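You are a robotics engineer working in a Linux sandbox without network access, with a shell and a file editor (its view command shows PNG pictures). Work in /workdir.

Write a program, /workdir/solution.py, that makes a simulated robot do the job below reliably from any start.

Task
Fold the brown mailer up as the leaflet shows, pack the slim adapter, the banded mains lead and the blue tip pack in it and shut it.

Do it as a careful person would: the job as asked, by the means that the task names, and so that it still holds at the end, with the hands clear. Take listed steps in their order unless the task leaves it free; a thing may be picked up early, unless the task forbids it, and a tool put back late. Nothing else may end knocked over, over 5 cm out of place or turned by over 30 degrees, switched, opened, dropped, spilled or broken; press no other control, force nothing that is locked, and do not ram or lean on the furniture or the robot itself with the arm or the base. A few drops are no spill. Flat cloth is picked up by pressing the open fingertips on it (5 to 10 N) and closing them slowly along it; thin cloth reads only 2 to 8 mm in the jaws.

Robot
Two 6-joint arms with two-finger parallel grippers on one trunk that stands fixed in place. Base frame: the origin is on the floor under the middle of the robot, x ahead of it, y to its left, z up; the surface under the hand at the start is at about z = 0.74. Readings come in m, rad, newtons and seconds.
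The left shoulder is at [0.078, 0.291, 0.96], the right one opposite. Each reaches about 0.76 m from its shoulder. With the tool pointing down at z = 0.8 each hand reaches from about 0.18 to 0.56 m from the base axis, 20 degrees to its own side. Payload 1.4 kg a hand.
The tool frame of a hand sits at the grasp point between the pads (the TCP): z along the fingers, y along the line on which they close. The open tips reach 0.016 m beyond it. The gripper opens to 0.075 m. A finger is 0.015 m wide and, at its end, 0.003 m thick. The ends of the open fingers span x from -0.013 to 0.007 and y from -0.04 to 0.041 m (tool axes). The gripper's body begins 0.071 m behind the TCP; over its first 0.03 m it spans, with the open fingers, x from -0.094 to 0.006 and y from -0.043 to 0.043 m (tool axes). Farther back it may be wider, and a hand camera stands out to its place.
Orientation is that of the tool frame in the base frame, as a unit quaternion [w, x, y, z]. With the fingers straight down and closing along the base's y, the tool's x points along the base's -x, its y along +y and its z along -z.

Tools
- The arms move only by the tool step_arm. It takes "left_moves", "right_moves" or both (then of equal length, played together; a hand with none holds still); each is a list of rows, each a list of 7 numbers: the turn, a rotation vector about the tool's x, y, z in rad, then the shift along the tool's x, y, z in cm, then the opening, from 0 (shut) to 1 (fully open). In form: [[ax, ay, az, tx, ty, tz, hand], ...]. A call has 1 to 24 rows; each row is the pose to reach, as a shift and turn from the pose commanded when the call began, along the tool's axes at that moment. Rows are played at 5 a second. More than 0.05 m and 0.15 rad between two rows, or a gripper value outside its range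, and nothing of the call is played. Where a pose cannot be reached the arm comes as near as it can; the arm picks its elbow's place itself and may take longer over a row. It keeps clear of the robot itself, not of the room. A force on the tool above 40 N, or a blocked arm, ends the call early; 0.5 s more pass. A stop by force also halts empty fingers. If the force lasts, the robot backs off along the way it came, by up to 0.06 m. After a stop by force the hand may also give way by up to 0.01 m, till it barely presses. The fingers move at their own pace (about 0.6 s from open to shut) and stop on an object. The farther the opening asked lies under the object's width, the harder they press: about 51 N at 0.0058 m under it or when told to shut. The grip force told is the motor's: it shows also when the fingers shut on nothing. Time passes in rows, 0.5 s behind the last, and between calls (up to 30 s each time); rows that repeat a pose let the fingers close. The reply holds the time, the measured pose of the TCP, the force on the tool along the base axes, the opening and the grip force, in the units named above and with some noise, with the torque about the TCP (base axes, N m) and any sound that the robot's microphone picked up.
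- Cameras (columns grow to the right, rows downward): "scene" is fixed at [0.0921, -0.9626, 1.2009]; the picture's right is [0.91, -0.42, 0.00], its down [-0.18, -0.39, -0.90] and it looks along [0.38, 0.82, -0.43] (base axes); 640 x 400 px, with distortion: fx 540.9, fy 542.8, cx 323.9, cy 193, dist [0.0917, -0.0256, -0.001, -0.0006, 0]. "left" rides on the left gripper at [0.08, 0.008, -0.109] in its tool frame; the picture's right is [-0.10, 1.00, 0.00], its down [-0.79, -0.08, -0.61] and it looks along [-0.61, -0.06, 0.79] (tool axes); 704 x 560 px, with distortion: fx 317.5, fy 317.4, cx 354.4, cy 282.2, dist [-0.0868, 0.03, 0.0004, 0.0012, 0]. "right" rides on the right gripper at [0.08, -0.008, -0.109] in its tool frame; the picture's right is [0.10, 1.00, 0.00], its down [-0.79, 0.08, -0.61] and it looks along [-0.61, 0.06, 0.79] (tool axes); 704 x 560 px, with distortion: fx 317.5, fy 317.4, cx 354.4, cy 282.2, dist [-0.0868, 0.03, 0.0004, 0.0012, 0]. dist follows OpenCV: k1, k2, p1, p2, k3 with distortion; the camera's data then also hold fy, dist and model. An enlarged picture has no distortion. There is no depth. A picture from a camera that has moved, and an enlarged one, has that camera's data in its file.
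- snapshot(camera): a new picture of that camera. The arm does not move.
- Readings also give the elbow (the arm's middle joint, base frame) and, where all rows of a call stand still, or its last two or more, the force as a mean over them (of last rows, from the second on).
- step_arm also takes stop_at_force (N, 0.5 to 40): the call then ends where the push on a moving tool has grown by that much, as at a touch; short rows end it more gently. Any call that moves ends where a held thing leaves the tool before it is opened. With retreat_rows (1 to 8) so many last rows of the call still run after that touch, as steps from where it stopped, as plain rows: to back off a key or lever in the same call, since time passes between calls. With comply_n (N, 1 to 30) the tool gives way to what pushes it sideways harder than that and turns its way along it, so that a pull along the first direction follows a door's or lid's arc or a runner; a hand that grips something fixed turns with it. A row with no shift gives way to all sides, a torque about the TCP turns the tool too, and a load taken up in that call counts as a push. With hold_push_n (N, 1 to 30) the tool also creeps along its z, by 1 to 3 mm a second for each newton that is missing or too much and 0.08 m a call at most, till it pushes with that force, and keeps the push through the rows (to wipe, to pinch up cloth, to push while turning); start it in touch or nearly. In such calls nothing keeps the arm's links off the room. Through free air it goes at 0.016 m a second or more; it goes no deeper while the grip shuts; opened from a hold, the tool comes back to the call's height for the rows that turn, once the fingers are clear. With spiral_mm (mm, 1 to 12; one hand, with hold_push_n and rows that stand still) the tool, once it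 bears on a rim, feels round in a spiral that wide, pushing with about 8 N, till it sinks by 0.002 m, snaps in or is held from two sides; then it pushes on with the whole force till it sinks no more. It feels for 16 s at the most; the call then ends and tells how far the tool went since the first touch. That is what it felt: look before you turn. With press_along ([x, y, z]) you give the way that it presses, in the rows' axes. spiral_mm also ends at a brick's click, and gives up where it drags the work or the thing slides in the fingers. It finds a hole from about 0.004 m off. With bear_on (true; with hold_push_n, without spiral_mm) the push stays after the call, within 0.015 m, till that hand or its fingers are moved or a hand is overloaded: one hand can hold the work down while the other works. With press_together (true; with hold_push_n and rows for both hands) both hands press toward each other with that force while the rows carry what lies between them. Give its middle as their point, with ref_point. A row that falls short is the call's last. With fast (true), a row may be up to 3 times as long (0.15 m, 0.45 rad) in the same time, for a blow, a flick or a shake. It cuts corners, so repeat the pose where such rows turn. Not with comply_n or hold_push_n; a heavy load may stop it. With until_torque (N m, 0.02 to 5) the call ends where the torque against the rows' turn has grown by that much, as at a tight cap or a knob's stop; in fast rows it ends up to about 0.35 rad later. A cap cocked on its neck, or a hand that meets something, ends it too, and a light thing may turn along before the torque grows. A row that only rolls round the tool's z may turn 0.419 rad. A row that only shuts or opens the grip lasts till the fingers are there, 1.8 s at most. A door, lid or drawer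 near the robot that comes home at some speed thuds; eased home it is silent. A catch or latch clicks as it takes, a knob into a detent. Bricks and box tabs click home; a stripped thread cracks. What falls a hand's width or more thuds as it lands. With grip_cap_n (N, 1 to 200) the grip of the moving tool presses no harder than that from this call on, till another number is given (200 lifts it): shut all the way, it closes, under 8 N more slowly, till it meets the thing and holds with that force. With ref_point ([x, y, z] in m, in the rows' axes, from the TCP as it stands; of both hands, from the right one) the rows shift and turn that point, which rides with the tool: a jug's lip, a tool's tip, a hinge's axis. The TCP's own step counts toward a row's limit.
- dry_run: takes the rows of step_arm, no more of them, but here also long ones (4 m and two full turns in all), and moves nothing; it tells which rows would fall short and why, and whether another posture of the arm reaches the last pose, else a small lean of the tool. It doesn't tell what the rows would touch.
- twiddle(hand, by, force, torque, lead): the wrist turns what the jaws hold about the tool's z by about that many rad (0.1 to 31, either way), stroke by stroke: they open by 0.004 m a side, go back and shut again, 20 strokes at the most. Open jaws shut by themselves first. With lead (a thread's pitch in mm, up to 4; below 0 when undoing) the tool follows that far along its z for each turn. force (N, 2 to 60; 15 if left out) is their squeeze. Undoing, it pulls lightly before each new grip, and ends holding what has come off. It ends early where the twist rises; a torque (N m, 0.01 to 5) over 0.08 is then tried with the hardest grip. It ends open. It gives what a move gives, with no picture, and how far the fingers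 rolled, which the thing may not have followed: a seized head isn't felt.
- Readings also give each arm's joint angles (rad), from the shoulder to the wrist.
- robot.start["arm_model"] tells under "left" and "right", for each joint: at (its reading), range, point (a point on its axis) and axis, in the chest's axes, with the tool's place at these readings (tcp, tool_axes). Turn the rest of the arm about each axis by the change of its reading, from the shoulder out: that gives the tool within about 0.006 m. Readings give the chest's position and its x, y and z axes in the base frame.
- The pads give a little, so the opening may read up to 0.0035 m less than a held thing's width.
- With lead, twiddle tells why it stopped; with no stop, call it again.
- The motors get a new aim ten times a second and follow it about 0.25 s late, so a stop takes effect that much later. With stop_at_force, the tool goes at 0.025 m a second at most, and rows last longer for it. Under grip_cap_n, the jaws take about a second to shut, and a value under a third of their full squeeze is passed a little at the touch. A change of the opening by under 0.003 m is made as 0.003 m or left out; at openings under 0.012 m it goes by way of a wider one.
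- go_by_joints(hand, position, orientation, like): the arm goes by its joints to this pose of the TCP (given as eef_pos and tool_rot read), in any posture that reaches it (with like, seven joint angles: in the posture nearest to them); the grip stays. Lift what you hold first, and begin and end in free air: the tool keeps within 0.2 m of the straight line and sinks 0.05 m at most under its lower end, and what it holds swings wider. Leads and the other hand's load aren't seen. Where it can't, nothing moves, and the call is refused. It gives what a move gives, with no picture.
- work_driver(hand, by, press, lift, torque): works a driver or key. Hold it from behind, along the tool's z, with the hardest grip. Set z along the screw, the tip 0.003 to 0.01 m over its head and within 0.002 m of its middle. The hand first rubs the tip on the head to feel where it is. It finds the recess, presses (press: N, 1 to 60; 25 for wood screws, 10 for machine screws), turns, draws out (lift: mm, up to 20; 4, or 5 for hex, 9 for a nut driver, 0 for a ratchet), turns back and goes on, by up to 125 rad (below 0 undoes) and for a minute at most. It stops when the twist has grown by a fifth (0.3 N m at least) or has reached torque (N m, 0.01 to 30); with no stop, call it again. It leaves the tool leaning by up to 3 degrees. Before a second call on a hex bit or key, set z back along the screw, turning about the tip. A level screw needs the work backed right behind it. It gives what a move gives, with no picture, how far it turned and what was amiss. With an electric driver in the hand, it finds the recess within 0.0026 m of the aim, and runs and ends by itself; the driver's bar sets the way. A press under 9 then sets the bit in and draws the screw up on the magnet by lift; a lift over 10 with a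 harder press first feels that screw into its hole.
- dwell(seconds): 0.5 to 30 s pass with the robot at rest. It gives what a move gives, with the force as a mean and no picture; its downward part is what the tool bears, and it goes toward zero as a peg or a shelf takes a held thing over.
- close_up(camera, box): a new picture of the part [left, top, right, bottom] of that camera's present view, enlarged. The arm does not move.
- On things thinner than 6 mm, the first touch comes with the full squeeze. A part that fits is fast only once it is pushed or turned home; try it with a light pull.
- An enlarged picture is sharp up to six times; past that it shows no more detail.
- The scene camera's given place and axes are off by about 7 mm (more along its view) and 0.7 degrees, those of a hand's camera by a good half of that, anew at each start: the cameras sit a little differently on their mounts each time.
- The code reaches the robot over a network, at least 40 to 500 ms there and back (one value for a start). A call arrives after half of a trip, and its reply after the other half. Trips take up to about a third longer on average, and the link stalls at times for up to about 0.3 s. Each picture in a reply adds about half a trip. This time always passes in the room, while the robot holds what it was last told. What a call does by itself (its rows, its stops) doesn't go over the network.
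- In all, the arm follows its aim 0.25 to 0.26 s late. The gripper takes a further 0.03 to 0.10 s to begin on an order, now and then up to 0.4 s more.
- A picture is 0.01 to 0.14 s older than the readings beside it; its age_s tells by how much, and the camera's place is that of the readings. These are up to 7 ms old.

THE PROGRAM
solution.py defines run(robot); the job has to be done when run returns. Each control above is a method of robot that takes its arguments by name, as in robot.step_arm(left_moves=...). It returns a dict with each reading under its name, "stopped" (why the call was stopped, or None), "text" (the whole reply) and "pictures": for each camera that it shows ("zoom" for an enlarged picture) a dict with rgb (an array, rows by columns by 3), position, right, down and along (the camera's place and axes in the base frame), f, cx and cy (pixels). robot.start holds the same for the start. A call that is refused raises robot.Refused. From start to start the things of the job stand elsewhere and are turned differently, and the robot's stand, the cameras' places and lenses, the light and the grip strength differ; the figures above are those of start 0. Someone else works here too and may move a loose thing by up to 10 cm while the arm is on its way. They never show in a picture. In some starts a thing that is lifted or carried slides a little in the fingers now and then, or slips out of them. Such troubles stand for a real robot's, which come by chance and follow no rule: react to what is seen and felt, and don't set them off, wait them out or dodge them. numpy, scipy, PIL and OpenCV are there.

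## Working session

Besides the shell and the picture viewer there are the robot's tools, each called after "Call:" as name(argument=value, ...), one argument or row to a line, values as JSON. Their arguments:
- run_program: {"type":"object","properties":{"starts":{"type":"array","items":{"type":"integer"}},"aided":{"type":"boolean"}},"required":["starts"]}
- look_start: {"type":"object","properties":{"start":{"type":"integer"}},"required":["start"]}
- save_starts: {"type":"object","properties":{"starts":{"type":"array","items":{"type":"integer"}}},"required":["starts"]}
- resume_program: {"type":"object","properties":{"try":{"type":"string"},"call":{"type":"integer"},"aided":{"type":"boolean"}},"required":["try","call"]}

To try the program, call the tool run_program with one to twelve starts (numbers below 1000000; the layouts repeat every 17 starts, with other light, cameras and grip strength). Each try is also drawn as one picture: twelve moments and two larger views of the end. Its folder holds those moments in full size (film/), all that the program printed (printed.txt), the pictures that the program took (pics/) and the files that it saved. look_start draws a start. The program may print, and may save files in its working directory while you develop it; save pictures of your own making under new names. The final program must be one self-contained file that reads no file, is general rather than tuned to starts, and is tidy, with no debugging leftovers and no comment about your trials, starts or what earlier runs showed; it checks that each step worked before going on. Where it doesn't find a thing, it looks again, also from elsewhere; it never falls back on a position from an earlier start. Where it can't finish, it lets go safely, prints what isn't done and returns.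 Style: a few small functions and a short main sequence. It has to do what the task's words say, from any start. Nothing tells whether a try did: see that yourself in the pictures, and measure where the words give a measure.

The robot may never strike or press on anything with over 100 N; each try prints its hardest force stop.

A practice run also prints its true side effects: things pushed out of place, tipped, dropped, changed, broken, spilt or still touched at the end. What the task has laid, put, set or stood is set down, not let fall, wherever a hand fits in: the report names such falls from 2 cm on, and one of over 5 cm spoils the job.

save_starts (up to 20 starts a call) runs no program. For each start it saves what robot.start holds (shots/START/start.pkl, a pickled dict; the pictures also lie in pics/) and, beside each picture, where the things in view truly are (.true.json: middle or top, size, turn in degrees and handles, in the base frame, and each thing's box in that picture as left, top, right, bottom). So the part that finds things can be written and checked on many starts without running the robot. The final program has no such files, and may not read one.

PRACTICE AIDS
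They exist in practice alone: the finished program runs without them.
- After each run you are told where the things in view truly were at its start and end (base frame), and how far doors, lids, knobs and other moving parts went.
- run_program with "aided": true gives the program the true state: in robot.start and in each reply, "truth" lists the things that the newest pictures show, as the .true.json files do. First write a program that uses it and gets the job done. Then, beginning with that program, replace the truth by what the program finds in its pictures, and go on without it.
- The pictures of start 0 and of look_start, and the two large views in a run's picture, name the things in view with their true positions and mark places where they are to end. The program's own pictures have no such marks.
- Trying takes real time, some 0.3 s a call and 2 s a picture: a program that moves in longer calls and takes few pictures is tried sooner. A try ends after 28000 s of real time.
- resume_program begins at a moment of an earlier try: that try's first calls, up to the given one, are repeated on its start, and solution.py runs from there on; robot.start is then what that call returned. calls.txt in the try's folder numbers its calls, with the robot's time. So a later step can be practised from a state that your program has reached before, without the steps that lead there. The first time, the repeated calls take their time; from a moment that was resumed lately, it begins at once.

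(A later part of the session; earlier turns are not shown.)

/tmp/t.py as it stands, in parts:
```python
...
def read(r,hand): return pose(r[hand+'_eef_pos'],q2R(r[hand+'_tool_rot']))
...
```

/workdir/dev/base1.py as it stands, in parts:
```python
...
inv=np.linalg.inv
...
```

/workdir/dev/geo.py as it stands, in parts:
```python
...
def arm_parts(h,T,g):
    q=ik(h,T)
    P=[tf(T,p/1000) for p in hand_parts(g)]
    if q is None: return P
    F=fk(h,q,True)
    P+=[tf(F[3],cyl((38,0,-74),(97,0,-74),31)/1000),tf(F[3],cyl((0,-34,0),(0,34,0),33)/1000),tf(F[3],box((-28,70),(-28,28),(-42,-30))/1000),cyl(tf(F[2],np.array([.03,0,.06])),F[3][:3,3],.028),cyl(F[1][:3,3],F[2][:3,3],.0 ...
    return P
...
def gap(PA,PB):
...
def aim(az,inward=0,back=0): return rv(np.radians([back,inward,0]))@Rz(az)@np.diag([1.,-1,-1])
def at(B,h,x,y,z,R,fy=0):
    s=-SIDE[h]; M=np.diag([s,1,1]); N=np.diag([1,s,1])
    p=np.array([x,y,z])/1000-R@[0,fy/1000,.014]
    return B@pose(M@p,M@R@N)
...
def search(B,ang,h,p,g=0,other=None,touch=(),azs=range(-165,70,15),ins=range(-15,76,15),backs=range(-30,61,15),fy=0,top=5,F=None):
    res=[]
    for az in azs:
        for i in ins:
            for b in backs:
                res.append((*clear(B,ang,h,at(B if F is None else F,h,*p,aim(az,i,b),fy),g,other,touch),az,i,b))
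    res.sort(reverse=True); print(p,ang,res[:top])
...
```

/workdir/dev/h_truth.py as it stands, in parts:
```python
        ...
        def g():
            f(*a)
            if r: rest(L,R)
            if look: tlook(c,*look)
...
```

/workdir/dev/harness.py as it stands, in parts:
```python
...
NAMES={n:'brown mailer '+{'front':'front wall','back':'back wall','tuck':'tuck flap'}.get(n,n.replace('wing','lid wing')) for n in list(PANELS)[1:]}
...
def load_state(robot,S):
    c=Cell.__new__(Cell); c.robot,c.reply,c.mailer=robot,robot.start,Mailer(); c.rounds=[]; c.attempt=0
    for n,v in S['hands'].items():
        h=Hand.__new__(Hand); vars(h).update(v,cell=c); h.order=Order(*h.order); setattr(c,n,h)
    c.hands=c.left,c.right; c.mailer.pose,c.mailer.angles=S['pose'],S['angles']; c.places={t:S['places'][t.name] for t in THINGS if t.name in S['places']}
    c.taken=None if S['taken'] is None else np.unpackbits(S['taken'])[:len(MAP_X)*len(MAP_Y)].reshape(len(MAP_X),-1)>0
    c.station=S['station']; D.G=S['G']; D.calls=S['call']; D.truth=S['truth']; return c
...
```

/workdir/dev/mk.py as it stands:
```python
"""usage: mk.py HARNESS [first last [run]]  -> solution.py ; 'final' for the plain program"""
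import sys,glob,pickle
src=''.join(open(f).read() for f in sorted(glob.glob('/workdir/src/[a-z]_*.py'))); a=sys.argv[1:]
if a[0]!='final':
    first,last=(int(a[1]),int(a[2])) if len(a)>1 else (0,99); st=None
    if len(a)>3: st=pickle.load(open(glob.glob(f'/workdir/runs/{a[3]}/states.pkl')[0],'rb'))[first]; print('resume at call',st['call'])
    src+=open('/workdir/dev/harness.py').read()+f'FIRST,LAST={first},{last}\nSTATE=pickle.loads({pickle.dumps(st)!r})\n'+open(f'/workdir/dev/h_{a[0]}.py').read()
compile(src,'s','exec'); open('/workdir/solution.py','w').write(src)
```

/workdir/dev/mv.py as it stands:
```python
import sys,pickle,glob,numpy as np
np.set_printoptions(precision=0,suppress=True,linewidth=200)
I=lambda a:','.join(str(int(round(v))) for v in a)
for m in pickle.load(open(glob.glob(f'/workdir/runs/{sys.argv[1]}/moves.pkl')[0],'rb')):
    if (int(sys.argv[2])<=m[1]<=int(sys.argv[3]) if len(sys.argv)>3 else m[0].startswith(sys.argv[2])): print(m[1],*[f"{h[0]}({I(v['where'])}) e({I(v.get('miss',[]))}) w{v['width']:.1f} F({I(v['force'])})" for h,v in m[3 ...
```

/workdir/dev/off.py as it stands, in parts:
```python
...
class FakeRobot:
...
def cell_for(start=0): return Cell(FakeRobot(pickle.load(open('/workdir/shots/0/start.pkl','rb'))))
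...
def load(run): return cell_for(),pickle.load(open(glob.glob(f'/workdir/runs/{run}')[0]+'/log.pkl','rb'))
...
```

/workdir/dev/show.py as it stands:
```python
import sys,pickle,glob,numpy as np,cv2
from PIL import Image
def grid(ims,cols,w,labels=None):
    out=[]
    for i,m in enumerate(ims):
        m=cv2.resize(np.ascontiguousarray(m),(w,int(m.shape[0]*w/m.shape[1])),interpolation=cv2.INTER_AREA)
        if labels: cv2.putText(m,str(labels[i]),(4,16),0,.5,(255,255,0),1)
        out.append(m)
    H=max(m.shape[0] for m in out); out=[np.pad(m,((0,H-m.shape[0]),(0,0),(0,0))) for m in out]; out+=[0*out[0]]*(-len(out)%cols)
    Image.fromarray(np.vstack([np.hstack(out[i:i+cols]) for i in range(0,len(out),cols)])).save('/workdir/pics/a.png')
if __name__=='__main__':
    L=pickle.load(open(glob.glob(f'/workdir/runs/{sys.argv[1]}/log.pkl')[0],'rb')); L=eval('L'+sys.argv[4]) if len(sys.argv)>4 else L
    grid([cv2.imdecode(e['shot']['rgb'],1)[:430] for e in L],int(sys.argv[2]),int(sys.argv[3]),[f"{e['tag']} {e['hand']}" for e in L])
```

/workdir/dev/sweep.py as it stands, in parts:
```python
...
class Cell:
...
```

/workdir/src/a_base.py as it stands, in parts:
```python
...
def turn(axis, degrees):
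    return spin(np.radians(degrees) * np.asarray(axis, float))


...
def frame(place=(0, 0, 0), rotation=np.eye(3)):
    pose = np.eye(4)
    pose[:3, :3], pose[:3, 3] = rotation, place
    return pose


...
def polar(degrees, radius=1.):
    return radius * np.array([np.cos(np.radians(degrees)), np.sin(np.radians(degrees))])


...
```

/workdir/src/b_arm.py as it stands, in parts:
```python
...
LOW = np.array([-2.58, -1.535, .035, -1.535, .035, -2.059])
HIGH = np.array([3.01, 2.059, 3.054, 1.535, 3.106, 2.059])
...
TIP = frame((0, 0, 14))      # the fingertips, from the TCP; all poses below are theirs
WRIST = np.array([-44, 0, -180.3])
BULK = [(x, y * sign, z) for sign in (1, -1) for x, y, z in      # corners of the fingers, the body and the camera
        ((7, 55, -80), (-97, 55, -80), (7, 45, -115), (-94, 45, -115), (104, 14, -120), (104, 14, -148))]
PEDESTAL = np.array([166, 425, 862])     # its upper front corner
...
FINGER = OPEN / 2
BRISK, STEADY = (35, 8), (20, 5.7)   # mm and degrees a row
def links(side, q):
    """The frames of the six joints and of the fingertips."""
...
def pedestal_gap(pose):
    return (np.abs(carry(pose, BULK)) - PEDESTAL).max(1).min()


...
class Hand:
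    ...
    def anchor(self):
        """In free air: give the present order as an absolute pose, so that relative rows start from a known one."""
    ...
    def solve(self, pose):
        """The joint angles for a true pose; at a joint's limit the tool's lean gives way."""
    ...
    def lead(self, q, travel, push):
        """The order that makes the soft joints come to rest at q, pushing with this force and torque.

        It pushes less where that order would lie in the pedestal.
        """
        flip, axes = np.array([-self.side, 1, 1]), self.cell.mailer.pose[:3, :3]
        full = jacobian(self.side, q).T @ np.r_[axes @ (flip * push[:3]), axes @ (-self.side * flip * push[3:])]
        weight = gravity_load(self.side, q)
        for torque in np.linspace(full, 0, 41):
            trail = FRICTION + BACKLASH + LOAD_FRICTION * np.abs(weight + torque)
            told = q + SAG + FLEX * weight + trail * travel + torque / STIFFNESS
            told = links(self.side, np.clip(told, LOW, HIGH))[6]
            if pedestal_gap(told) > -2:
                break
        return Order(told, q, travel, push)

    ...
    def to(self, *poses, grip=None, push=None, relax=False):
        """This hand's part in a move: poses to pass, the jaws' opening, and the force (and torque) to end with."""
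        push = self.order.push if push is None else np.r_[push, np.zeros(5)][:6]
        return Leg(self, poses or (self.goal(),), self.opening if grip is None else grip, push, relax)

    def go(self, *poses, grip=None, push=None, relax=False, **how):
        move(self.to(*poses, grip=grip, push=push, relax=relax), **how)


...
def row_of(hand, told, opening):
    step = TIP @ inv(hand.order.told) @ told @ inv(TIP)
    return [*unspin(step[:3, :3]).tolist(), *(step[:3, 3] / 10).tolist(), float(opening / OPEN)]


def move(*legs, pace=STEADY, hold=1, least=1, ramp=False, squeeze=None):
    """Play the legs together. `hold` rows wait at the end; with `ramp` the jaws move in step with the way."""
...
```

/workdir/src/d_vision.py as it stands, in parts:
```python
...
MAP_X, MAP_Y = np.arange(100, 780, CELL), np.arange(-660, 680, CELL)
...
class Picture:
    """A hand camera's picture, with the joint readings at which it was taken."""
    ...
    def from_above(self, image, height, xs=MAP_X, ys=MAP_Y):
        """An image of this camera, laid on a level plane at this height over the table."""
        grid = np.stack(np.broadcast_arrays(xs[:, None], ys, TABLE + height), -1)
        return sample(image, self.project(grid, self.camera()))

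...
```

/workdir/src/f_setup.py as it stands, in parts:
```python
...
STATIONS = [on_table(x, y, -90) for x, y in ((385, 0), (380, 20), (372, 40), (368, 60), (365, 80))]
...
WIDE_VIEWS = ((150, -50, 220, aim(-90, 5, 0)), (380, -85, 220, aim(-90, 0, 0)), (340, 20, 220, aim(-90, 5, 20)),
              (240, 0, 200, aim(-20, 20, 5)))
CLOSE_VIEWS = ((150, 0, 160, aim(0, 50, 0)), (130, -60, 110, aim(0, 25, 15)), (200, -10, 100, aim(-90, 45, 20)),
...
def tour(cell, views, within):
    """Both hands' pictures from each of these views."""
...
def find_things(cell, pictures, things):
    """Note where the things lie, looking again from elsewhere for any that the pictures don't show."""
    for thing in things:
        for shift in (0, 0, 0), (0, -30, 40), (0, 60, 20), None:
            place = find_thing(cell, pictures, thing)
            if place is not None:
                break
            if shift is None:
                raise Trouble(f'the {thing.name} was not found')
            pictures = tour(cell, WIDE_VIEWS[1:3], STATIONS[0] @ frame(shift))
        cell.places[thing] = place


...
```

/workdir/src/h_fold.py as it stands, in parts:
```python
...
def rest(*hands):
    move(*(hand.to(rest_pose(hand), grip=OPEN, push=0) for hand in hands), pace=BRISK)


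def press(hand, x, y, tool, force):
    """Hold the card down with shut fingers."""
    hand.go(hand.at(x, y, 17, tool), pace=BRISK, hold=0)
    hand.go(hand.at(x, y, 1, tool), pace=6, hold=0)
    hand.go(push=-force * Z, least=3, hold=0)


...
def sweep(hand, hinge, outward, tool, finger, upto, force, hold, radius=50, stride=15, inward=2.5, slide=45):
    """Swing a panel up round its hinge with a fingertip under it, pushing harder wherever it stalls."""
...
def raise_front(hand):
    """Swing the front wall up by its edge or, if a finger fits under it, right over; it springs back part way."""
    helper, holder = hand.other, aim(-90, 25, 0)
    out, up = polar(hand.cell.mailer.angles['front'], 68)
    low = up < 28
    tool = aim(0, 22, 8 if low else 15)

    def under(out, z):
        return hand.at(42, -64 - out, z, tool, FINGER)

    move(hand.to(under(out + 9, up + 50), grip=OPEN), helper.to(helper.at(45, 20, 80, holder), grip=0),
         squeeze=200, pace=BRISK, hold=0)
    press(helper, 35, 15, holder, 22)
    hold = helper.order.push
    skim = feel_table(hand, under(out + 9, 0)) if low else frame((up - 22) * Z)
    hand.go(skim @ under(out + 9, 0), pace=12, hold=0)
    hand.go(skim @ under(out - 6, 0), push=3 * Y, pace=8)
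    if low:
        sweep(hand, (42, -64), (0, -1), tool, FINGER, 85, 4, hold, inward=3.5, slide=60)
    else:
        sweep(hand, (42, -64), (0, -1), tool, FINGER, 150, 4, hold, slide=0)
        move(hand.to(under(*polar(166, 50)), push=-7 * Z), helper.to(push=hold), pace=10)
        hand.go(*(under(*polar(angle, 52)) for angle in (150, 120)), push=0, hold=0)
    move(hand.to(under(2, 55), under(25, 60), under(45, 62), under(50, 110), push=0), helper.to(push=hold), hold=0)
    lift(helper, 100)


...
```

Call:
run_program(
  starts=[10,7,13],
  aided=true,
)

```text
start 10: the program ran to its end; ended at 255 s after 168 calls; force stops 0; side effects: sample box is still touched; picture: runs/083_start10/film.png
truly, at the start (base frame, m): brown mailer middle [0.269, 0.052, 0.741], turned -103.0 degrees; slim adapter middle [0.318, 0.469, 0.753], turned 101.0 degrees; brown mailer inside top [0.273, 0.051, 0.743], turned -103.0 degrees; banded mains lead middle [0.508, 0.243, 0.749], turned 123.0 degrees; blue tip pack middle [0.32, -0.291, 0.749], turned 89.0 degrees; brown mailer left inner wall middle [0.317, 0.258, 0.741], turned to 0.0 degrees (shut 90.0, open 0.0); brown mailer right outer wall middle [0.238, -0.082, 0.741], turned to 0.0 degrees (shut 90.0, open 0.0); brown mailer left wall top middle [0.309, 0.222, 0.741], turned to 0.0 degrees (shut 90.0, open 0.0); brown mailer right back ear middle [0.334, -0.095, 0.741], turned to 0.0 degrees (shut 90.0, open 0.0); brown mailer right wall top middle [0.23, -0.119, 0.741], turned to 0.0 degrees (shut 90.0, open 0.0); brown mailer left outer wall middle [0.3, 0.186, 0.741], turned to 0.0 degrees (shut 90.0, open 0.0); brown mailer back wall middle [0.365, 0.03, 0.741], turned to -0.0 degrees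 (shut 90.0, open 0.0); brown mailer right inner wall middle [0.221, -0.154, 0.741], turned to 0.0 degrees (shut 90.0, open 0.0); brown mailer right front ear middle [0.146, -0.052, 0.741], turned to -0.0 degrees (shut 90.0, open 0.0); brown mailer left front ear middle [0.204, 0.199, 0.741], turned to -0.0 degrees (shut 90.0, open 0.0); brown mailer front wall middle [0.174, 0.074, 0.741], turned to 0.0 degrees (shut 90.0, open 0.0)
truly, at the end (base frame, m): brown mailer middle [0.355, 0.085, 0.741], turned -91.0 degrees; slim adapter middle [0.515, 0.374, 0.753], turned -60.0 degrees; brown mailer inside top [0.359, 0.085, 0.743], turned -91.0 degrees; banded mains lead middle [0.325, 0.508, 0.749], turned -174.0 degrees; blue tip pack middle [0.374, -0.347, 0.749], turned -179.0 degrees; brown mailer front wall middle [0.258, 0.087, 0.748], turned to 11.9 degrees (shut 90.0, open 0.0); brown mailer right front ear middle [0.256, -0.042, 0.748], turned to 0.1 degrees (shut 90.0, open 0.0); brown mailer left outer wall middle [0.357, 0.222, 0.742], turned to 0.2 degrees (shut 90.0, open 0.0); brown mailer back wall middle [0.453, 0.083, 0.741], turned to 0.0 degrees (shut 90.0, open 0.0); brown mailer left back ear middle [0.454, 0.211, 0.749], turned to 15.8 degrees (shut 90.0, open 0.0); brown mailer left wall top middle [0.358, 0.26, 0.742], turned to -0.7 degrees (shut 90.0, open 0.0); brown mailer left front ear middle [0.261, 0.215, 0.748], turned to 0.0 degrees (shut 90.0, open 0.0); brown mailer right outer wall middle [0.352, -0.053, 0.742], turned to 0.3 degrees (shut 90.0, open 0.0); brown mailer left inner wall middle [0.358, 0.295, 0.751], turned to 15.9 degrees (shut 90.0, open 0.0); brown mailer right wall top middle [0.352, -0.09, 0.742], turned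 to -1.0 degrees (shut 90.0, open 0.0); brown mailer lid middle [0.549, 0.081, 0.742], turned to 0.1 degrees (shut 90.0, open 0.0)
truly, parts that move: brown mailer left inner wall turns from 90 (shut) to 0 (open) degrees: 0 at the start, 0 to 42.9 on the way, 15.9 at the end; brown mailer right outer wall turns from 90 (shut) to 0 (open) degrees: 0 at the start, -0.1 to 0.3 on the way, 0.3 at the end; brown mailer left wall top turns from 90 (shut) to 0 (open) degrees: 0 at the start, -0.7 to 1.1 on the way, -0.7 at the end; brown mailer right back ear turns from 90 (shut) to 0 (open) degrees: 0 at the start, -0.1 to 37.8 on the way, 11.3 at the end; brown mailer right wall top turns from 90 (shut) to 0 (open) degrees: 0 at the start, -1.2 to 1.7 on the way, -1 at the end; brown mailer left outer wall turns from 90 (shut) to 0 (open) degrees: 0 at the start, -0.1 to 0.2 on the way, 0.2 at the end; brown mailer back wall turns from 90 (shut) to 0 (open) degrees: -0 at the start, -0.1 to -0 on the way, 0 at the end; brown mailer right inner wall turns from 90 (shut) to 0 (open) degrees: 0 at the start, 0 to 41.3 on the way, 15.2 at the end
  cal 0.45 [8]
  slim a (0, -25, 15, 0) True aim [532. 372. -60.] true off [ 3.8 -2.5 -1.2] seen off [-2.  -1.  -2.5]
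  banded (0, -25, 15, 0) True aim [348. 504.   0.] true off [  -3.5    1.3 -175.2] seen off [-4.   4.5  4. ]
  blue t (0, 0, 15, 0) True aim [ 380. -352.    0.] true off [ -4.1   1.5 179.8] seen off [-0.5  0.   1. ]
  drag [-49.4  76.1  14.1] went [-49.2  75.9  10.4]
  cal 0.63 [8, 10]
  drag [ 1.  -0.1  3.2] went [0.9 3.  1.7]
  cal 0.63 [8, 10, 10]
station [365.  80. -90.] at [368.   80.  -91.7] gauge [11.  -2.  -0.9] 3 [8, 10, 10]
2.gauge: 113 [ 0. -0. -0.] 
3.prise_flap:r 123 [ 1.  0. -0.] riw15
4.prise_back_ear:r 133 [-2.  -1.   0.3] rbe11
5.prise_flap:l 143 [-3.  -0.  -0.1] liw16
6.prise_back_ear:l 153 [ 1.   0.  -0.3] lbe16
7.prise_front:r 163 [ 0.  -1.  -0.3] f12
  SHORT 8.raise_front:r 168 right hand out of reach, approached as far as the arm can: row 3 (row 3: the arm would meet the robot's body; short by 0.01 m and 0.0 rad)
FAIL 8.raise_front:r 168 ['raise_front:1134', 'feel_table:1064', 'go:275', 'move:1425', 'move:337'] Trouble('the right arm fell short')
t 255 calls 168 real 266

start 7: the program ran to its end; ended at 239 s after 166 calls; force stops 0; side effects: sample box is still touched; sample box front is still touched; picture: runs/083_start7/film.png
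truly, at the start (base frame, m): brown mailer middle [0.348, -0.08, 0.741], turned -88.0 degrees; slim adapter middle [0.368, 0.275, 0.753], turned -109.0 degrees; brown mailer inside top [0.352, -0.08, 0.743], turned -88.0 degrees; banded mains lead middle [0.486, 0.251, 0.749], turned 69.0 degrees; blue tip pack middle [0.344, -0.424, 0.749], turned -116.0 degrees; brown mailer right front ear middle [0.255, -0.212, 0.741], turned to -0.0 degrees (shut 90.0, open 0.0); brown mailer right outer wall middle [0.352, -0.217, 0.741], turned to 0.0 degrees (shut 90.0, open 0.0); brown mailer front wall middle [0.25, -0.083, 0.741], turned to 0.0 degrees (shut 90.0, open 0.0); brown mailer right wall top middle [0.353, -0.254, 0.741], turned to 0.0 degrees (shut 90.0, open 0.0); brown mailer left front ear middle [0.247, 0.046, 0.741], turned to -0.0 degrees (shut 90.0, open 0.0); brown mailer left wall top middle [0.342, 0.095, 0.741], turned to 0.0 degrees (shut 90.0, open 0.0); brown mailer right inner wall middle [0.355, -0.291, 0.741], turned to 0.0 degrees (shut 90.0, open 0.0); brown mailer left inner wall middle [0.341, 0.132, 0.741], turned to 0.0 degrees (shut 90.0, open 0.0); brown mailer left outer wall middle [0.343, 0.058, 0.741], turned to 0.0 degrees (shut 90.0, open 0.0); brown mailer right back ear middle [0.449, -0.205, 0.741], turned to 0.0 degrees (shut 90.0, open 0.0); brown mailer back wall middle [0.446, -0.076, 0.741], turned to -0.0 degrees (shut 90.0, open 0.0)
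truly, at the end (base frame, m): brown mailer middle [0.387, -0.004, 0.741], turned -89.0 degrees; slim adapter middle [0.308, 0.442, 0.753], turned -90.0 degrees; brown mailer inside top [0.391, -0.004, 0.743], turned -89.0 degrees; banded mains lead middle [0.304, 0.317, 0.749], turned -93.0 degrees; blue tip pack middle [0.344, -0.424, 0.749], turned -116.0 degrees; brown mailer front wall middle [0.352, -0.005, 0.759], turned to 149.5 degrees (shut 90.0, open 0.0); brown mailer back wall middle [0.485, -0.002, 0.741], turned to 0.0 degrees (shut 90.0, open 0.0); brown mailer right front ear middle [0.344, -0.128, 0.773], turned to -36.6 degrees (shut 90.0, open 0.0); brown mailer left outer wall middle [0.384, 0.133, 0.741], turned to 0.0 degrees (shut 90.0, open 0.0); brown mailer left front ear middle [0.34, 0.118, 0.773], turned to -36.6 degrees (shut 90.0, open 0.0); brown mailer right outer wall middle [0.389, -0.141, 0.742], turned to 0.1 degrees (shut 90.0, open 0.0); brown mailer left back ear middle [0.481, 0.125, 0.749], turned to 15.1 degrees (shut 90.0, open 0.0); brown mailer right back ear middle [0.486, -0.13, 0.748], turned to 13.5 degrees (shut 90.0, open 0.0); brown mailer left wall top middle [0.384, 0.171, 0.742], turned to 0.1 degrees (shut 90.0, open 0.0); brown mailer right wall top middle [0.39, -0.179, 0.742], turned to -1.1 degrees (shut 90.0, open 0.0); brown mailer left inner wall middle [0.383, 0.207, 0.749], turned to 12.3 degrees (shut 90.0, open 0.0)
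truly, parts that move: brown mailer right front ear turns from 90 (shut) to 0 (open) degrees: -0 at the start, -36.6 to 0.1 on the way, -36.6 at the end; brown mailer right outer wall turns from 90 (shut) to 0 (open) degrees: 0 at the start, -0.1 to 0.2 on the way, 0.1 at the end; brown mailer front wall turns from 90 (shut) to 0 (open) degrees: 0 at the start, 0 to 149.5 on the way, 149.5 at the end; brown mailer right wall top turns from 90 (shut) to 0 (open) degrees: 0 at the start, -1.5 to 1.8 on the way, -1.1 at the end; brown mailer left front ear turns from 90 (shut) to 0 (open) degrees: -0 at the start, -36.6 to -0 on the way, -36.6 at the end; brown mailer left wall top turns from 90 (shut) to 0 (open) degrees: 0 at the start, 0 to 8.2 on the way, 0.1 at the end; brown mailer right inner wall turns from 90 (shut) to 0 (open) degrees: 0 at the start, 0 to 41.5 on the way, 15.4 at the end; brown mailer left inner wall turns from 90 (shut) to 0 (open) degrees: 0 at the start, 0 to 36.7 on the way, 12.3 at the end
  cal 0.42 [8]
  slim a (0, -25, 15, 0) True aim [304. 448.  90.] true off [  -7.5   -2.3 -180. ] seen off [-3.  -2.5  0.5]
  banded (0, -25, 15, 0) True aim [304. 316. -90.] true off [ 0.5 -1.7 -3. ] seen off [-2. -1. -2.]
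  drag [-80.1  41.4  -1.9] went [-72.6  43.5  -0.8]
  cal 0.64 [8, 10]
station [385.   0. -90.] at [388.6  -5.8 -88.8] gauge [-0.4  0.2  0.1] 2 [8, 10]
2.gauge: 72 [ 0. -0. -0.] 
3.prise_flap:r 82 [ 2. -0.  0.] riw15
4.prise_back_ear:r 92 [-2.  0. -0.] rbe14
5.prise_flap:l 102 [-2. -1.  0.] liw12
6.prise_back_ear:l 112 [ 0. -0. -0.] lbe15
7.prise_front:r 122 [-0.  -1.  -0.3] f10
8.raise_front:r 140 [ 0.  0. -0.] f41
FAIL 9.raise_front:r 166 ['raise_front:1140', 'sweep:1117'] Trouble('a panel would not swing up')
t 238 calls 166 real 242

start 13: the program ran to its end; ended at 31 s after 32 calls; force stops 0; side effects: none; picture: runs/083_start13/film.png
truly, at the start (base frame, m): brown mailer middle [0.297, -0.024, 0.741], turned -91.0 degrees; slim adapter middle [0.301, 0.319, 0.753], turned 126.0 degrees; brown mailer inside top [0.301, -0.024, 0.743], turned -91.0 degrees; banded mains lead middle [0.508, 0.231, 0.749], turned 143.0 degrees; blue tip pack middle [0.233, -0.379, 0.749], turned -117.0 degrees; brown mailer right outer wall middle [0.295, -0.162, 0.741], turned to 0.0 degrees (shut 90.0, open 0.0); brown mailer right wall top middle [0.295, -0.199, 0.741], turned to 0.0 degrees (shut 90.0, open 0.0); brown mailer left wall top middle [0.299, 0.151, 0.741], turned to 0.0 degrees (shut 90.0, open 0.0); brown mailer left inner wall middle [0.299, 0.187, 0.741], turned to 0.0 degrees (shut 90.0, open 0.0); brown mailer left outer wall middle [0.298, 0.113, 0.741], turned to 0.0 degrees (shut 90.0, open 0.0); brown mailer right back ear middle [0.392, -0.154, 0.741], turned to 0.0 degrees (shut 90.0, open 0.0); brown mailer right inner wall middle [0.295, -0.236, 0.741], turned to 0.0 degrees (shut 90.0, open 0.0); brown mailer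 right front ear middle [0.199, -0.152, 0.741], turned to -0.0 degrees (shut 90.0, open 0.0); brown mailer left front ear middle [0.202, 0.106, 0.741], turned to -0.0 degrees (shut 90.0, open 0.0); brown mailer left back ear middle [0.395, 0.104, 0.741], turned to 0.0 degrees (shut 90.0, open 0.0); brown mailer back wall middle [0.395, -0.025, 0.741], turned to -0.0 degrees (shut 90.0, open 0.0)
truly, at the end (base frame, m): brown mailer middle [0.297, -0.024, 0.741], turned -91.0 degrees; slim adapter middle [0.301, 0.319, 0.753], turned 126.0 degrees; brown mailer inside top [0.301, -0.024, 0.743], turned -91.0 degrees; banded mains lead middle [0.508, 0.231, 0.749], turned 143.0 degrees; blue tip pack middle [0.233, -0.379, 0.749], turned -117.0 degrees; leaflet middle [0.585, -0.403, 0.873], turned -87.0 degrees; sticky notes middle [0.59, 0.39, 0.765], turned -104.0 degrees; sticky notes middle [0.59, 0.39, 0.755], turned -94.0 degrees; sticky notes middle [0.59, 0.39, 0.745], turned -100.0 degrees; tape measure middle [0.395, 0.525, 0.773], turned -20.0 degrees; stapler arm middle [0.69, 0.379, 0.781], turned to -0.0 degrees (shut 0.0, open 9.0); calculator middle [0.53, 0.515, 0.75], turned -84.0 degrees; brown mailer right lid wing middle [0.491, -0.144, 0.741], turned to 0.0 degrees (shut 90.0, open 0.0); brown mailer right back ear middle [0.392, -0.154, 0.741], turned to 0.0 degrees (shut 90.0, open 0.0); brown mailer right inner wall middle [0.295, -0.236, 0.741], turned to 0.0 degrees (shut 90.0, open 0.0); stapler middle [0.69, 0.38, 0.756], turned -82.0 degrees
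truly, parts that move: brown mailer right outer wall turns from 90 (shut) to 0 (open) degrees: 0 at the start, 0 to 0 on the way, 0 at the end; brown mailer right wall top turns from 90 (shut) to 0 (open) degrees: 0 at the start, 0 to 0 on the way, 0 at the end; brown mailer left wall top turns from 90 (shut) to 0 (open) degrees: 0 at the start, 0 to 0 on the way, 0 at the end; brown mailer left inner wall turns from 90 (shut) to 0 (open) degrees: 0 at the start, 0 to 0 on the way, 0 at the end; brown mailer left outer wall turns from 90 (shut) to 0 (open) degrees: 0 at the start, 0 to 0 on the way, 0 at the end; brown mailer right back ear turns from 90 (shut) to 0 (open) degrees: 0 at the start, 0 to 0 on the way, 0 at the end; brown mailer right inner wall turns from 90 (shut) to 0 (open) degrees: 0 at the start, 0 to 0 on the way, 0 at the end; brown mailer right front ear turns from 90 (shut) to 0 (open) degrees: -0 at the start, -0 to -0 on the way, -0 at the end
  cal 0.48 [8]
FAIL 0.survey: 32 ['survey:814', 'find_things:798'] Trouble('the blue tip pack was not found')
t 31 calls 32 real 44
```

```bash
cd /workdir/dev; python3 mv.py 083_start7 9.; cat > t26.py <<'E'
exec(open('off.py').read()); exec(open('harness.py').read().split('def tlook')[0].split('def save_state')[1].join(['def save_state','']))
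import geo
class D: pass
def M(T): T=T@inv(TIP); T=T.copy(); T[:3,3]/=1000; return T
S=pickle.load(open('/workdir/runs/083_start10/states.pkl','rb'))[8]
c=load_state(FakeRobot(None),S); L,R=c.hands
P=R.at(42,-64-75.5,15,aim(0,22,8),FINGER); H=L.at(35,15,1,aim(-90,25,0))
for push in 0,22:
    tr=R.lead(R.solve(P),np.zeros(6),np.zeros(6)).told; tl=L.lead(L.solve(H),np.zeros(6),np.r_[0,0,-push,0,0,0]).told
    A,B=geo.arm_parts('right',M(tr),1),geo.arm_parts('left',M(tl),0); g=geo.gap(A,B); gp=geo.gap(A[:-1],geo.PLATE)
    print(push,tr[:3,3],tl[:3,3],round(g[0]*1000),geo.NAMES[g[1]],geo.NAMES[g[2]],'plate',round(gp[0]*1000),geo.NAMES[gp[1]],R.solve(P))
E
python3 t26.py; grep -rh "would meet" ../runs/*/printed.txt | grep -oE "would meet [a-z' ]*" | sort | uniq -c
```

```text
141 l(44,17,80) e(1,-1,0) w0.0 F(-4,2,0) r(45,-94,104) e(2,-4,0) w75.0 F(0,1,2)
142 l(40,5,11) e(5,-11,-6) w0.0 F(1,0,2)
143 l(35,13,5) e(0,-2,4) w0.0 F(-2,2,5)
144 l(37,12,1) e(2,-3,0) w0.0 F(-3,2,25)
145 r(48,-93,31) e(4,-5,-2) w75.0 F(1,1,3)
146 r(42,-67,36) e(-3,6,4) w75.0 F(-5,-2,2)
147 l(38,9,0) e(3,-6,-1) w0.0 F(1,2,26) r(36,-47,57) e(-8,15,9) w75.0 F(-2,0,-4)
148 l(38,8,0) e(3,-7,-1) w0.0 F(1,2,24) r(38,-34,60) e(-6,1,-1) w75.0 F(-7,0,-2)
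149 l(38,8,0) e(3,-7,-1) w0.0 F(1,1,24) r(38,-25,59) e(-6,-4,-1) w75.0 F(-8,-2,1)
150 l(38,9,0) e(3,-6,-1) w0.0 F(1,2,25) r(38,-16,58) e(-6,-4,-1) w75.0 F(-9,-1,2)
151 l(38,9,0) e(3,-6,-1) w0.0 F(0,2,25) r(38,-7,55) e(-6,-3,0) w75.0 F(-8,-1,3)
152 l(38,9,0) e(3,-6,-1) w0.0 F(2,2,25) r(38,1,50) e(-6,-3,0) w75.0 F(-7,-2,4)
153 l(37,10,0) e(2,-5,-1) w0.0 F(0,2,25) r(38,5,45) e(-6,-6,3) w75.0 F(-9,-3,7)
154 l(37,10,0) e(2,-5,-1) w0.0 F(1,3,25) r(38,8,42) e(-6,-7,5) w75.0 F(-8,-3,10)
155 l(38,9,0) e(3,-6,-1) w0.0 F(2,1,24) r(38,8,41) e(-6,-7,5) w75.0 F(-8,-2,12)
156 l(38,9,0) e(3,-6,-1) w0.0 F(2,2,24) r(38,9,41) e(-6,-7,5) w75.0 F(-7,-2,11)
157 l(38,9,0) e(3,-6,-1) w0.0 F(3,3,24) r(38,9,41) e(-6,-7,5) w75.0 F(-8,-1,12)
158 l(38,8,0) e(3,-7,-1) w0.0 F(1,3,24) r(38,10,40) e(-5,-6,4) w75.0 F(-8,-2,11)
159 l(38,8,0) e(3,-7,-1) w0.0 F(2,2,24) r(38,10,40) e(-5,-6,4) w75.0 F(-8,-1,12)
160 l(38,8,0) e(3,-7,-1) w0.0 F(0,4,24) r(38,10,39) e(-5,-5,3) w75.0 F(-9,-2,12)
161 l(38,7,0) e(3,-8,-1) w0.0 F(3,3,24) r(38,11,38) e(-5,-5,2) w75.0 F(-8,-1,13)
162 l(38,7,0) e(3,-8,-1) w0.0 F(4,2,24) r(38,11,38) e(-5,-4,2) w75.0 F(-8,-2,14)
163 l(38,7,0) e(3,-8,-1) w0.0 F(4,2,24) r(39,11,38) e(-5,-4,2) w75.0 F(-10,-1,14)
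164 l(38,7,0) e(3,-8,-1) w0.0 F(4,0,24) r(39,11,37) e(-5,-4,1) w75.0 F(-8,0,15)
165 l(38,7,0) e(3,-8,-1) w0.0 F(6,2,25) r(39,12,37) e(-5,-4,2) w75.0 F(-8,-1,14)
166 l(38,7,0) e(3,-8,-1) w0.0 F(5,1,25) r(39,12,36) e(-5,-3,0) w75.0 F(-9,-2,15)
0 [256.2394  52.8248 762.8048] [371.2523 121.8873 741.6798] 42 f- cam plate 38 f+ [ 1.0968  0.5532  2.0427  0.1726  1.5203 -0.542 ]
22 [256.2394  52.8248 762.8048] [361.6235 158.5282 692.4342] 68 f- cam plate 38 f+ [ 1.0968  0.5532  2.0427  0.1726  1.5203 -0.542 ]
     14 would meet the other arm
     15 would meet the robot's body
```

```bash
cd /workdir/dev; cat > h_stop.py <<'E'
import re
def run(robot):
    c=Cell(robot); L,R=c.hands; c.station=STATIONS[0]
    rest(L,R); L.go(L.at(330,-40,200,aim(-90,0,0))); L.anchor(); R.anchor()
    for grip in 75,0:
      R.go(grip=grip,hold=4)
      for tool,z in ((0,22,8),20),((0,0,8),20),((0,22,8),50),((-90,0,12),-10):
        o=[]
        for x in 250,150,100,50,0,-25,-50,-100:
            P=[R.at(x,-20,100,aim(*tool))]+[R.at(x,y,z,aim(*tool)) for y in np.arange(-20,-200,-8)]
            t=robot.dry_run(right_moves=[row_of(R,p,grip) for p in P])['text']
            m=re.search(r"row (\d+): ([a-z' 0-9]*); short by ([\d.]+)",t)
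            o.append(None if not m else f"{P[int(m[1])-1][0,3]+1000*float(m[3]):.0f}"+('' if 'body' in m[2] else m[2]))
        print(grip,tool,z,*o)
E
python3 mk.py stop
```

```text
(no output)
```

Call:
run_program(
  starts=[10],
  aided=true,
)

```text
start 10: the program ran to its end; ended at 13 s after 70 calls; force stops 0; side effects: none; picture: runs/084_start10/film.png
truly, at the start (base frame, m): brown mailer middle [0.269, 0.052, 0.741], turned -103.0 degrees; slim adapter middle [0.318, 0.469, 0.753], turned 101.0 degrees; brown mailer inside top [0.273, 0.051, 0.743], turned -103.0 degrees; banded mains lead middle [0.508, 0.243, 0.749], turned 123.0 degrees; blue tip pack middle [0.32, -0.291, 0.749], turned 89.0 degrees; brown mailer left inner wall middle [0.317, 0.258, 0.741], turned to 0.0 degrees (shut 90.0, open 0.0); brown mailer right outer wall middle [0.238, -0.082, 0.741], turned to 0.0 degrees (shut 90.0, open 0.0); brown mailer left wall top middle [0.309, 0.222, 0.741], turned to 0.0 degrees (shut 90.0, open 0.0); brown mailer right back ear middle [0.334, -0.095, 0.741], turned to 0.0 degrees (shut 90.0, open 0.0); brown mailer right wall top middle [0.23, -0.119, 0.741], turned to 0.0 degrees (shut 90.0, open 0.0); brown mailer left outer wall middle [0.3, 0.186, 0.741], turned to 0.0 degrees (shut 90.0, open 0.0); brown mailer back wall middle [0.365, 0.03, 0.741], turned to -0.0 degrees (shut 90.0, open 0.0); brown mailer right inner wall middle [0.221, -0.154, 0.741], turned to 0.0 degrees (shut 90.0, open 0.0); brown mailer right front ear middle [0.146, -0.052, 0.741], turned to -0.0 degrees (shut 90.0, open 0.0); brown mailer left front ear middle [0.204, 0.199, 0.741], turned to -0.0 degrees (shut 90.0, open 0.0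); brown mailer front wall middle [0.174, 0.074, 0.741], turned to 0.0 degrees (shut 90.0, open 0.0)
truly, at the end (base frame, m): brown mailer middle [0.269, 0.052, 0.741], turned -103.0 degrees; slim adapter middle [0.318, 0.469, 0.753], turned 101.0 degrees; brown mailer inside top [0.273, 0.051, 0.743], turned -103.0 degrees; banded mains lead middle [0.508, 0.243, 0.749], turned 123.0 degrees; blue tip pack middle [0.32, -0.291, 0.749], turned 89.0 degrees; brown mailer left inner wall middle [0.317, 0.258, 0.741], turned to 0.0 degrees (shut 90.0, open 0.0); brown mailer right back ear middle [0.334, -0.095, 0.741], turned to 0.0 degrees (shut 90.0, open 0.0); brown mailer left wall top middle [0.309, 0.222, 0.741], turned to 0.0 degrees (shut 90.0, open 0.0); brown mailer right lid wing middle [0.433, -0.107, 0.741], turned to 0.0 degrees (shut 90.0, open 0.0); brown mailer right inner wall middle [0.221, -0.154, 0.741], turned to 0.0 degrees (shut 90.0, open 0.0); brown mailer right wall top middle [0.23, -0.119, 0.741], turned to 0.0 degrees (shut 90.0, open 0.0); brown mailer right outer wall middle [0.238, -0.082, 0.741], turned to 0.0 degrees (shut 90.0, open 0.0); brown mailer left outer wall middle [0.3, 0.186, 0.741], turned to 0.0 degrees (shut 90.0, open 0.0); brown mailer left back ear middle [0.392, 0.155, 0.741], turned to 0.0 degrees (shut 90.0, open 0.0); brown mailer left front ear middle [0.204, 0.199, 0.741], turned to -0.0 degrees (shut 90.0, open 0.0); brown mailer back wall middle [0.365, 0.03, 0.741], turned to -0.0 degrees (shut 90.0, open 0.0)
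truly, parts that move: brown mailer left inner wall turns from 90 (shut) to 0 (open) degrees: 0 at the start, 0 to 0 on the way, 0 at the end; brown mailer right outer wall turns from 90 (shut) to 0 (open) degrees: 0 at the start, 0 to 0 on the way, 0 at the end; brown mailer left wall top turns from 90 (shut) to 0 (open) degrees: 0 at the start, 0 to 0 on the way, 0 at the end; brown mailer right back ear turns from 90 (shut) to 0 (open) degrees: 0 at the start, 0 to 0 on the way, 0 at the end; brown mailer right wall top turns from 90 (shut) to 0 (open) degrees: 0 at the start, 0 to 0 on the way, 0 at the end; brown mailer left outer wall turns from 90 (shut) to 0 (open) degrees: 0 at the start, 0 to 0 on the way, 0 at the end; brown mailer back wall turns from 90 (shut) to 0 (open) degrees: -0 at the start, -0 to -0 on the way, -0 at the end; brown mailer right inner wall turns from 90 (shut) to 0 (open) degrees: 0 at the start, 0 to 0 on the way, 0 at the end
75 (0, 22, 8) 20 240 240 240 240 240 240 240 240
75 (0, 0, 8) 20 238 238 238 238 238 238 238 238
75 (0, 22, 8) 50 237 238 237 238 238 237 238 237
75 (-90, 0, 12) -10 292 292 292 292 292 292 292 293
0 (0, 22, 8) 20 215 215 215 215 215 215 215 215
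0 (0, 0, 8) 20 220 220 220 220 220 220 220 220
0 (0, 22, 8) 50 210 210 210 210 210 210 210 210
0 (-90, 0, 12) -10 292 292 292 292 292 292 292 293
```

```bash
cd /workdir/dev; cat > h_stop.py <<'E'
import re
def run(robot):
    c=Cell(robot); L,R=c.hands; c.station=STATIONS[0]
    rest(L,R); L.anchor(); R.anchor()
    for h in R,L:
     for grip in 75,45:
      h.go(grip=grip,hold=4)
      for tool in (0,0,0),(0,22,8):
        o=[]
        for z in 70,50,30,10,0,-10,-20,-40,-60:
            P=[h.at(100,-20,100,aim(*tool))]+[h.at(100,y,z,aim(*tool)) for y in np.arange(-20,-200,-8)]
            t=robot.dry_run(**{h.name+'_moves':[row_of(h,p,grip) for p in P]})['text']
            m=re.search(r"row (\d+): ([a-z' 0-9]*); short by ([\d.]+)",t)
            o.append(None if not m else f"{P[int(m[1])-1][0,3]+1000*float(m[3]):.0f}"+('' if 'body' in m[2] else m[2]))
        print(h.name,grip,tool,*o)
E
python3 mk.py stop; python3 mv.py 083_start10 8.
```

```text
164 l(46,15,78) e(3,-5,-2) w0.0 F(-5,2,0) r(44,-109,67) e(2,-4,-2) w74.8 F(0,1,2)
165 l(40,2,16) e(5,-13,-1) w0.0 F(1,0,2)
166 l(37,9,6) e(2,-6,5) w0.0 F(0,2,5)
167 l(39,9,5) e(4,-6,4) w0.0 F(-2,4,26)
168 r(44,-106,28) e() w74.8 F(0,0,2)
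```

Call:
run_program(
  starts=[10],
  aided=true,
)

```text
start 10: the program ran to its end; ended at 14 s after 79 calls; force stops 0; side effects: none; picture: runs/085_start10/film.png
truly, at the start (base frame, m): brown mailer middle [0.269, 0.052, 0.741], turned -103.0 degrees; slim adapter middle [0.318, 0.469, 0.753], turned 101.0 degrees; brown mailer inside top [0.273, 0.051, 0.743], turned -103.0 degrees; banded mains lead middle [0.508, 0.243, 0.749], turned 123.0 degrees; blue tip pack middle [0.32, -0.291, 0.749], turned 89.0 degrees; brown mailer left inner wall middle [0.317, 0.258, 0.741], turned to 0.0 degrees (shut 90.0, open 0.0); brown mailer right outer wall middle [0.238, -0.082, 0.741], turned to 0.0 degrees (shut 90.0, open 0.0); brown mailer left wall top middle [0.309, 0.222, 0.741], turned to 0.0 degrees (shut 90.0, open 0.0); brown mailer right back ear middle [0.334, -0.095, 0.741], turned to 0.0 degrees (shut 90.0, open 0.0); brown mailer right wall top middle [0.23, -0.119, 0.741], turned to 0.0 degrees (shut 90.0, open 0.0); brown mailer left outer wall middle [0.3, 0.186, 0.741], turned to 0.0 degrees (shut 90.0, open 0.0); brown mailer back wall middle [0.365, 0.03, 0.741], turned to -0.0 degrees (shut 90.0, open 0.0); brown mailer right inner wall middle [0.221, -0.154, 0.741], turned to 0.0 degrees (shut 90.0, open 0.0); brown mailer right front ear middle [0.146, -0.052, 0.741], turned to -0.0 degrees (shut 90.0, open 0.0); brown mailer left front ear middle [0.204, 0.199, 0.741], turned to -0.0 degrees (shut 90.0, open 0.0); brown mailer front wall middle [0.174, 0.074, 0.741], turned to 0.0 degrees (shut 90.0, open 0.0)
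truly, at the end (base frame, m): brown mailer middle [0.269, 0.052, 0.741], turned -103.0 degrees; slim adapter middle [0.318, 0.469, 0.753], turned 101.0 degrees; brown mailer inside top [0.273, 0.051, 0.743], turned -103.0 degrees; banded mains lead middle [0.508, 0.243, 0.749], turned 123.0 degrees; blue tip pack middle [0.32, -0.291, 0.749], turned 89.0 degrees; brown mailer left outer wall middle [0.3, 0.186, 0.741], turned to 0.0 degrees (shut 90.0, open 0.0); brown mailer left back ear middle [0.392, 0.155, 0.741], turned to 0.0 degrees (shut 90.0, open 0.0); brown mailer left wall top middle [0.309, 0.222, 0.741], turned to 0.0 degrees (shut 90.0, open 0.0); brown mailer right back ear middle [0.334, -0.095, 0.741], turned to 0.0 degrees (shut 90.0, open 0.0); brown mailer left inner wall middle [0.317, 0.258, 0.741], turned to 0.0 degrees (shut 90.0, open 0.0); brown mailer right lid wing middle [0.433, -0.107, 0.741], turned to 0.0 degrees (shut 90.0, open 0.0); brown mailer right inner wall middle [0.221, -0.154, 0.741], turned to 0.0 degrees (shut 90.0, open 0.0); brown mailer right wall top middle [0.23, -0.119, 0.741], turned to 0.0 degrees (shut 90.0, open 0.0); brown mailer left front ear middle [0.204, 0.199, 0.741], turned to -0.0 degrees (shut 90.0, open 0.0); brown mailer right outer wall middle [0.238, -0.082, 0.741], turned to 0.0 degrees (shut 90.0, open 0.0); brown mailer back wall middle [0.365, 0.03, 0.741], turned to -0.0 degrees (shut 90.0, open 0.0)
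truly, parts that move: brown mailer left inner wall turns from 90 (shut) to 0 (open) degrees: 0 at the start, 0 to 0 on the way, 0 at the end; brown mailer right outer wall turns from 90 (shut) to 0 (open) degrees: 0 at the start, 0 to 0 on the way, 0 at the end; brown mailer left wall top turns from 90 (shut) to 0 (open) degrees: 0 at the start, 0 to 0 on the way, 0 at the end; brown mailer right back ear turns from 90 (shut) to 0 (open) degrees: 0 at the start, 0 to 0 on the way, 0 at the end; brown mailer right wall top turns from 90 (shut) to 0 (open) degrees: 0 at the start, 0 to 0 on the way, 0 at the end; brown mailer left outer wall turns from 90 (shut) to 0 (open) degrees: 0 at the start, 0 to 0 on the way, 0 at the end; brown mailer back wall turns from 90 (shut) to 0 (open) degrees: -0 at the start, -0 to -0 on the way, -0 at the end; brown mailer right inner wall turns from 90 (shut) to 0 (open) degrees: 0 at the start, 0 to 0 on the way, 0 at the end
right 75 (0, 0, 0) 218 226 227 227 226 227 226 207 193
right 75 (0, 22, 8) 232 237 239 240 240 241 241 241 223
right 45 (0, 0, 0) 203 210 212 212 212 212 212 207 193
right 45 (0, 22, 8) 216 223 224 225 225 225 225 225 223
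left 75 (0, 0, 0) 218 226 227 227 227 227 226 207 193
left 75 (0, 22, 8) 232 237 239 240 240 241 241 241 223
left 45 (0, 0, 0) 203 210 212 212 212 212 212 207 193
left 45 (0, 22, 8) 216 223 224 225 225 225 225 225 223
```

```bash
cd /workdir; python3 - <<'E'
p='src/b_arm.py'; s=open(p).read()
s=s.replace("((7, 55, -80), (-97, 55, -80), (7, 45, -115), (-94, 45, -115), (104, 14, -120), (104, 14, -148))]","((7, 62, -70), (7, 62, -100), (-94, 62, -70), (-94, 62, -100), (104, 14, -120), (104, 14, -148))]")
s=s.replace("# corners of the fingers, the body and the camera","# corners of the open fingers and of the camera")
s=s.replace('''        It pushes less where that order would lie in the pedestal.
''','''        Where that order would lie in the pedestal, the hand pushes less and leans away from it.
''')
s=s.replace('''        for torque in np.linspace(full, 0, 41):
            trail''','''        for give in np.linspace(0, 1, 41):
            torque = (1 - give) * full
            trail''')
s=s.replace('''            told = links(self.side, np.clip(told, LOW, HIGH))[6]
            if pedestal_gap(told) > -2:''','''            told = links(self.side, np.clip(told, LOW, HIGH))[6]
            told[:3, :3] = turn(Y, 12 * give) @ told[:3, :3]
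            if pedestal_gap(told) > 1:''')
open(p,'w').write(s)
p='src/h_fold.py'; s=open(p).read()
s=s.replace("under(out + 9, up + 50)","under(out + 8, up + 50)").replace("under(out + 9, 0)","under(out + 8, 0)")
s=s.replace("""        sweep(hand, (42, -64), (0, -1), tool, FINGER, 150, 4, hold, slide=0)
        move(hand.to(under(*polar(166, 50)), push=-7 * Z), helper.to(push=hold), pace=10)
        hand.go(*(under(*polar(angle, 52)) for angle in (150, 120)), push=0, hold=0)
""","""        sweep(hand, (42, -64), (0, -1), tool, FINGER, 125, 4, hold, slide=0)
        move(hand.to(under(*polar(148, 50)), push=(0, 4, -8)), helper.to(push=hold), pace=10, hold=3)
        hand.go(under(*polar(120, 52)), push=0, hold=0)
""")
s=s.replace("press(helper, 35, 15, holder, 22)","press(helper, 35, 17, holder, 22)")
s=s.replace('''    hand.go(hand.at(x, y, 17, tool), pace=BRISK, hold=0)
''','''    hand.go(hand.at(x, y, 22, tool), pace=BRISK, hold=0)
''')
open(p,'w').write(s)
p='src/f_setup.py'; s=open(p).read()
s=s.replace("""              (240, 0, 200, aim(-20, 20, 5)))""","""              (240, 0, 200, aim(-20, 20, 5)), (260, -40, 200, aim(-150, 10, -5)))""")
s=s.replace("tour(cell, WIDE_VIEWS[1:3], STATIONS[0] @ frame(shift))","tour(cell, WIDE_VIEWS[1:], STATIONS[0] @ frame(shift))")
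open(p,'w').write(s)
E
cd dev; python3 t17.py | tail -1; cat > t27.py <<'E'
exec(open('off.py').read())
c=cell_for(0); ims=[]
for views in [[v] for v in WIDE_VIEWS]:
    seen=0
    for v in views:
        for h in c.hands:
            p=Picture(h,c.reply['pictures'][h.name]); p.joints=h.solve(h.at(*v,within=STATIONS[0])); seen=seen+p.from_above(p.clear,10)
    im=np.dstack([seen*100]*3).astype(np.uint8); im[(MAP_X%100==0)[:,None]&(MAP_Y%100==0)]=(255,0,0); ims.append(im[::-1,::-1])
grid(ims,3,450)
E
python3 t27.py
```

```text
[0.24, 0.25, 0.24, 0.23] [0.24, 0.23, 0.24, 0.24] [0.57, 0.52, 0.57, 0.6] [0.43, 0.34, 0.43, 0.52] [0.24, 0.2, 0.24, 0.3] [0.67, 0.29, 0.67, 0.74] [0.5, 0.38, 0.5, 0.38] [0.42, 0.31, 0.42, 0.31] [0.63, 0.5, 0.63, 0.5] [0.72, 0.64, 0.72, 0.64] 
```

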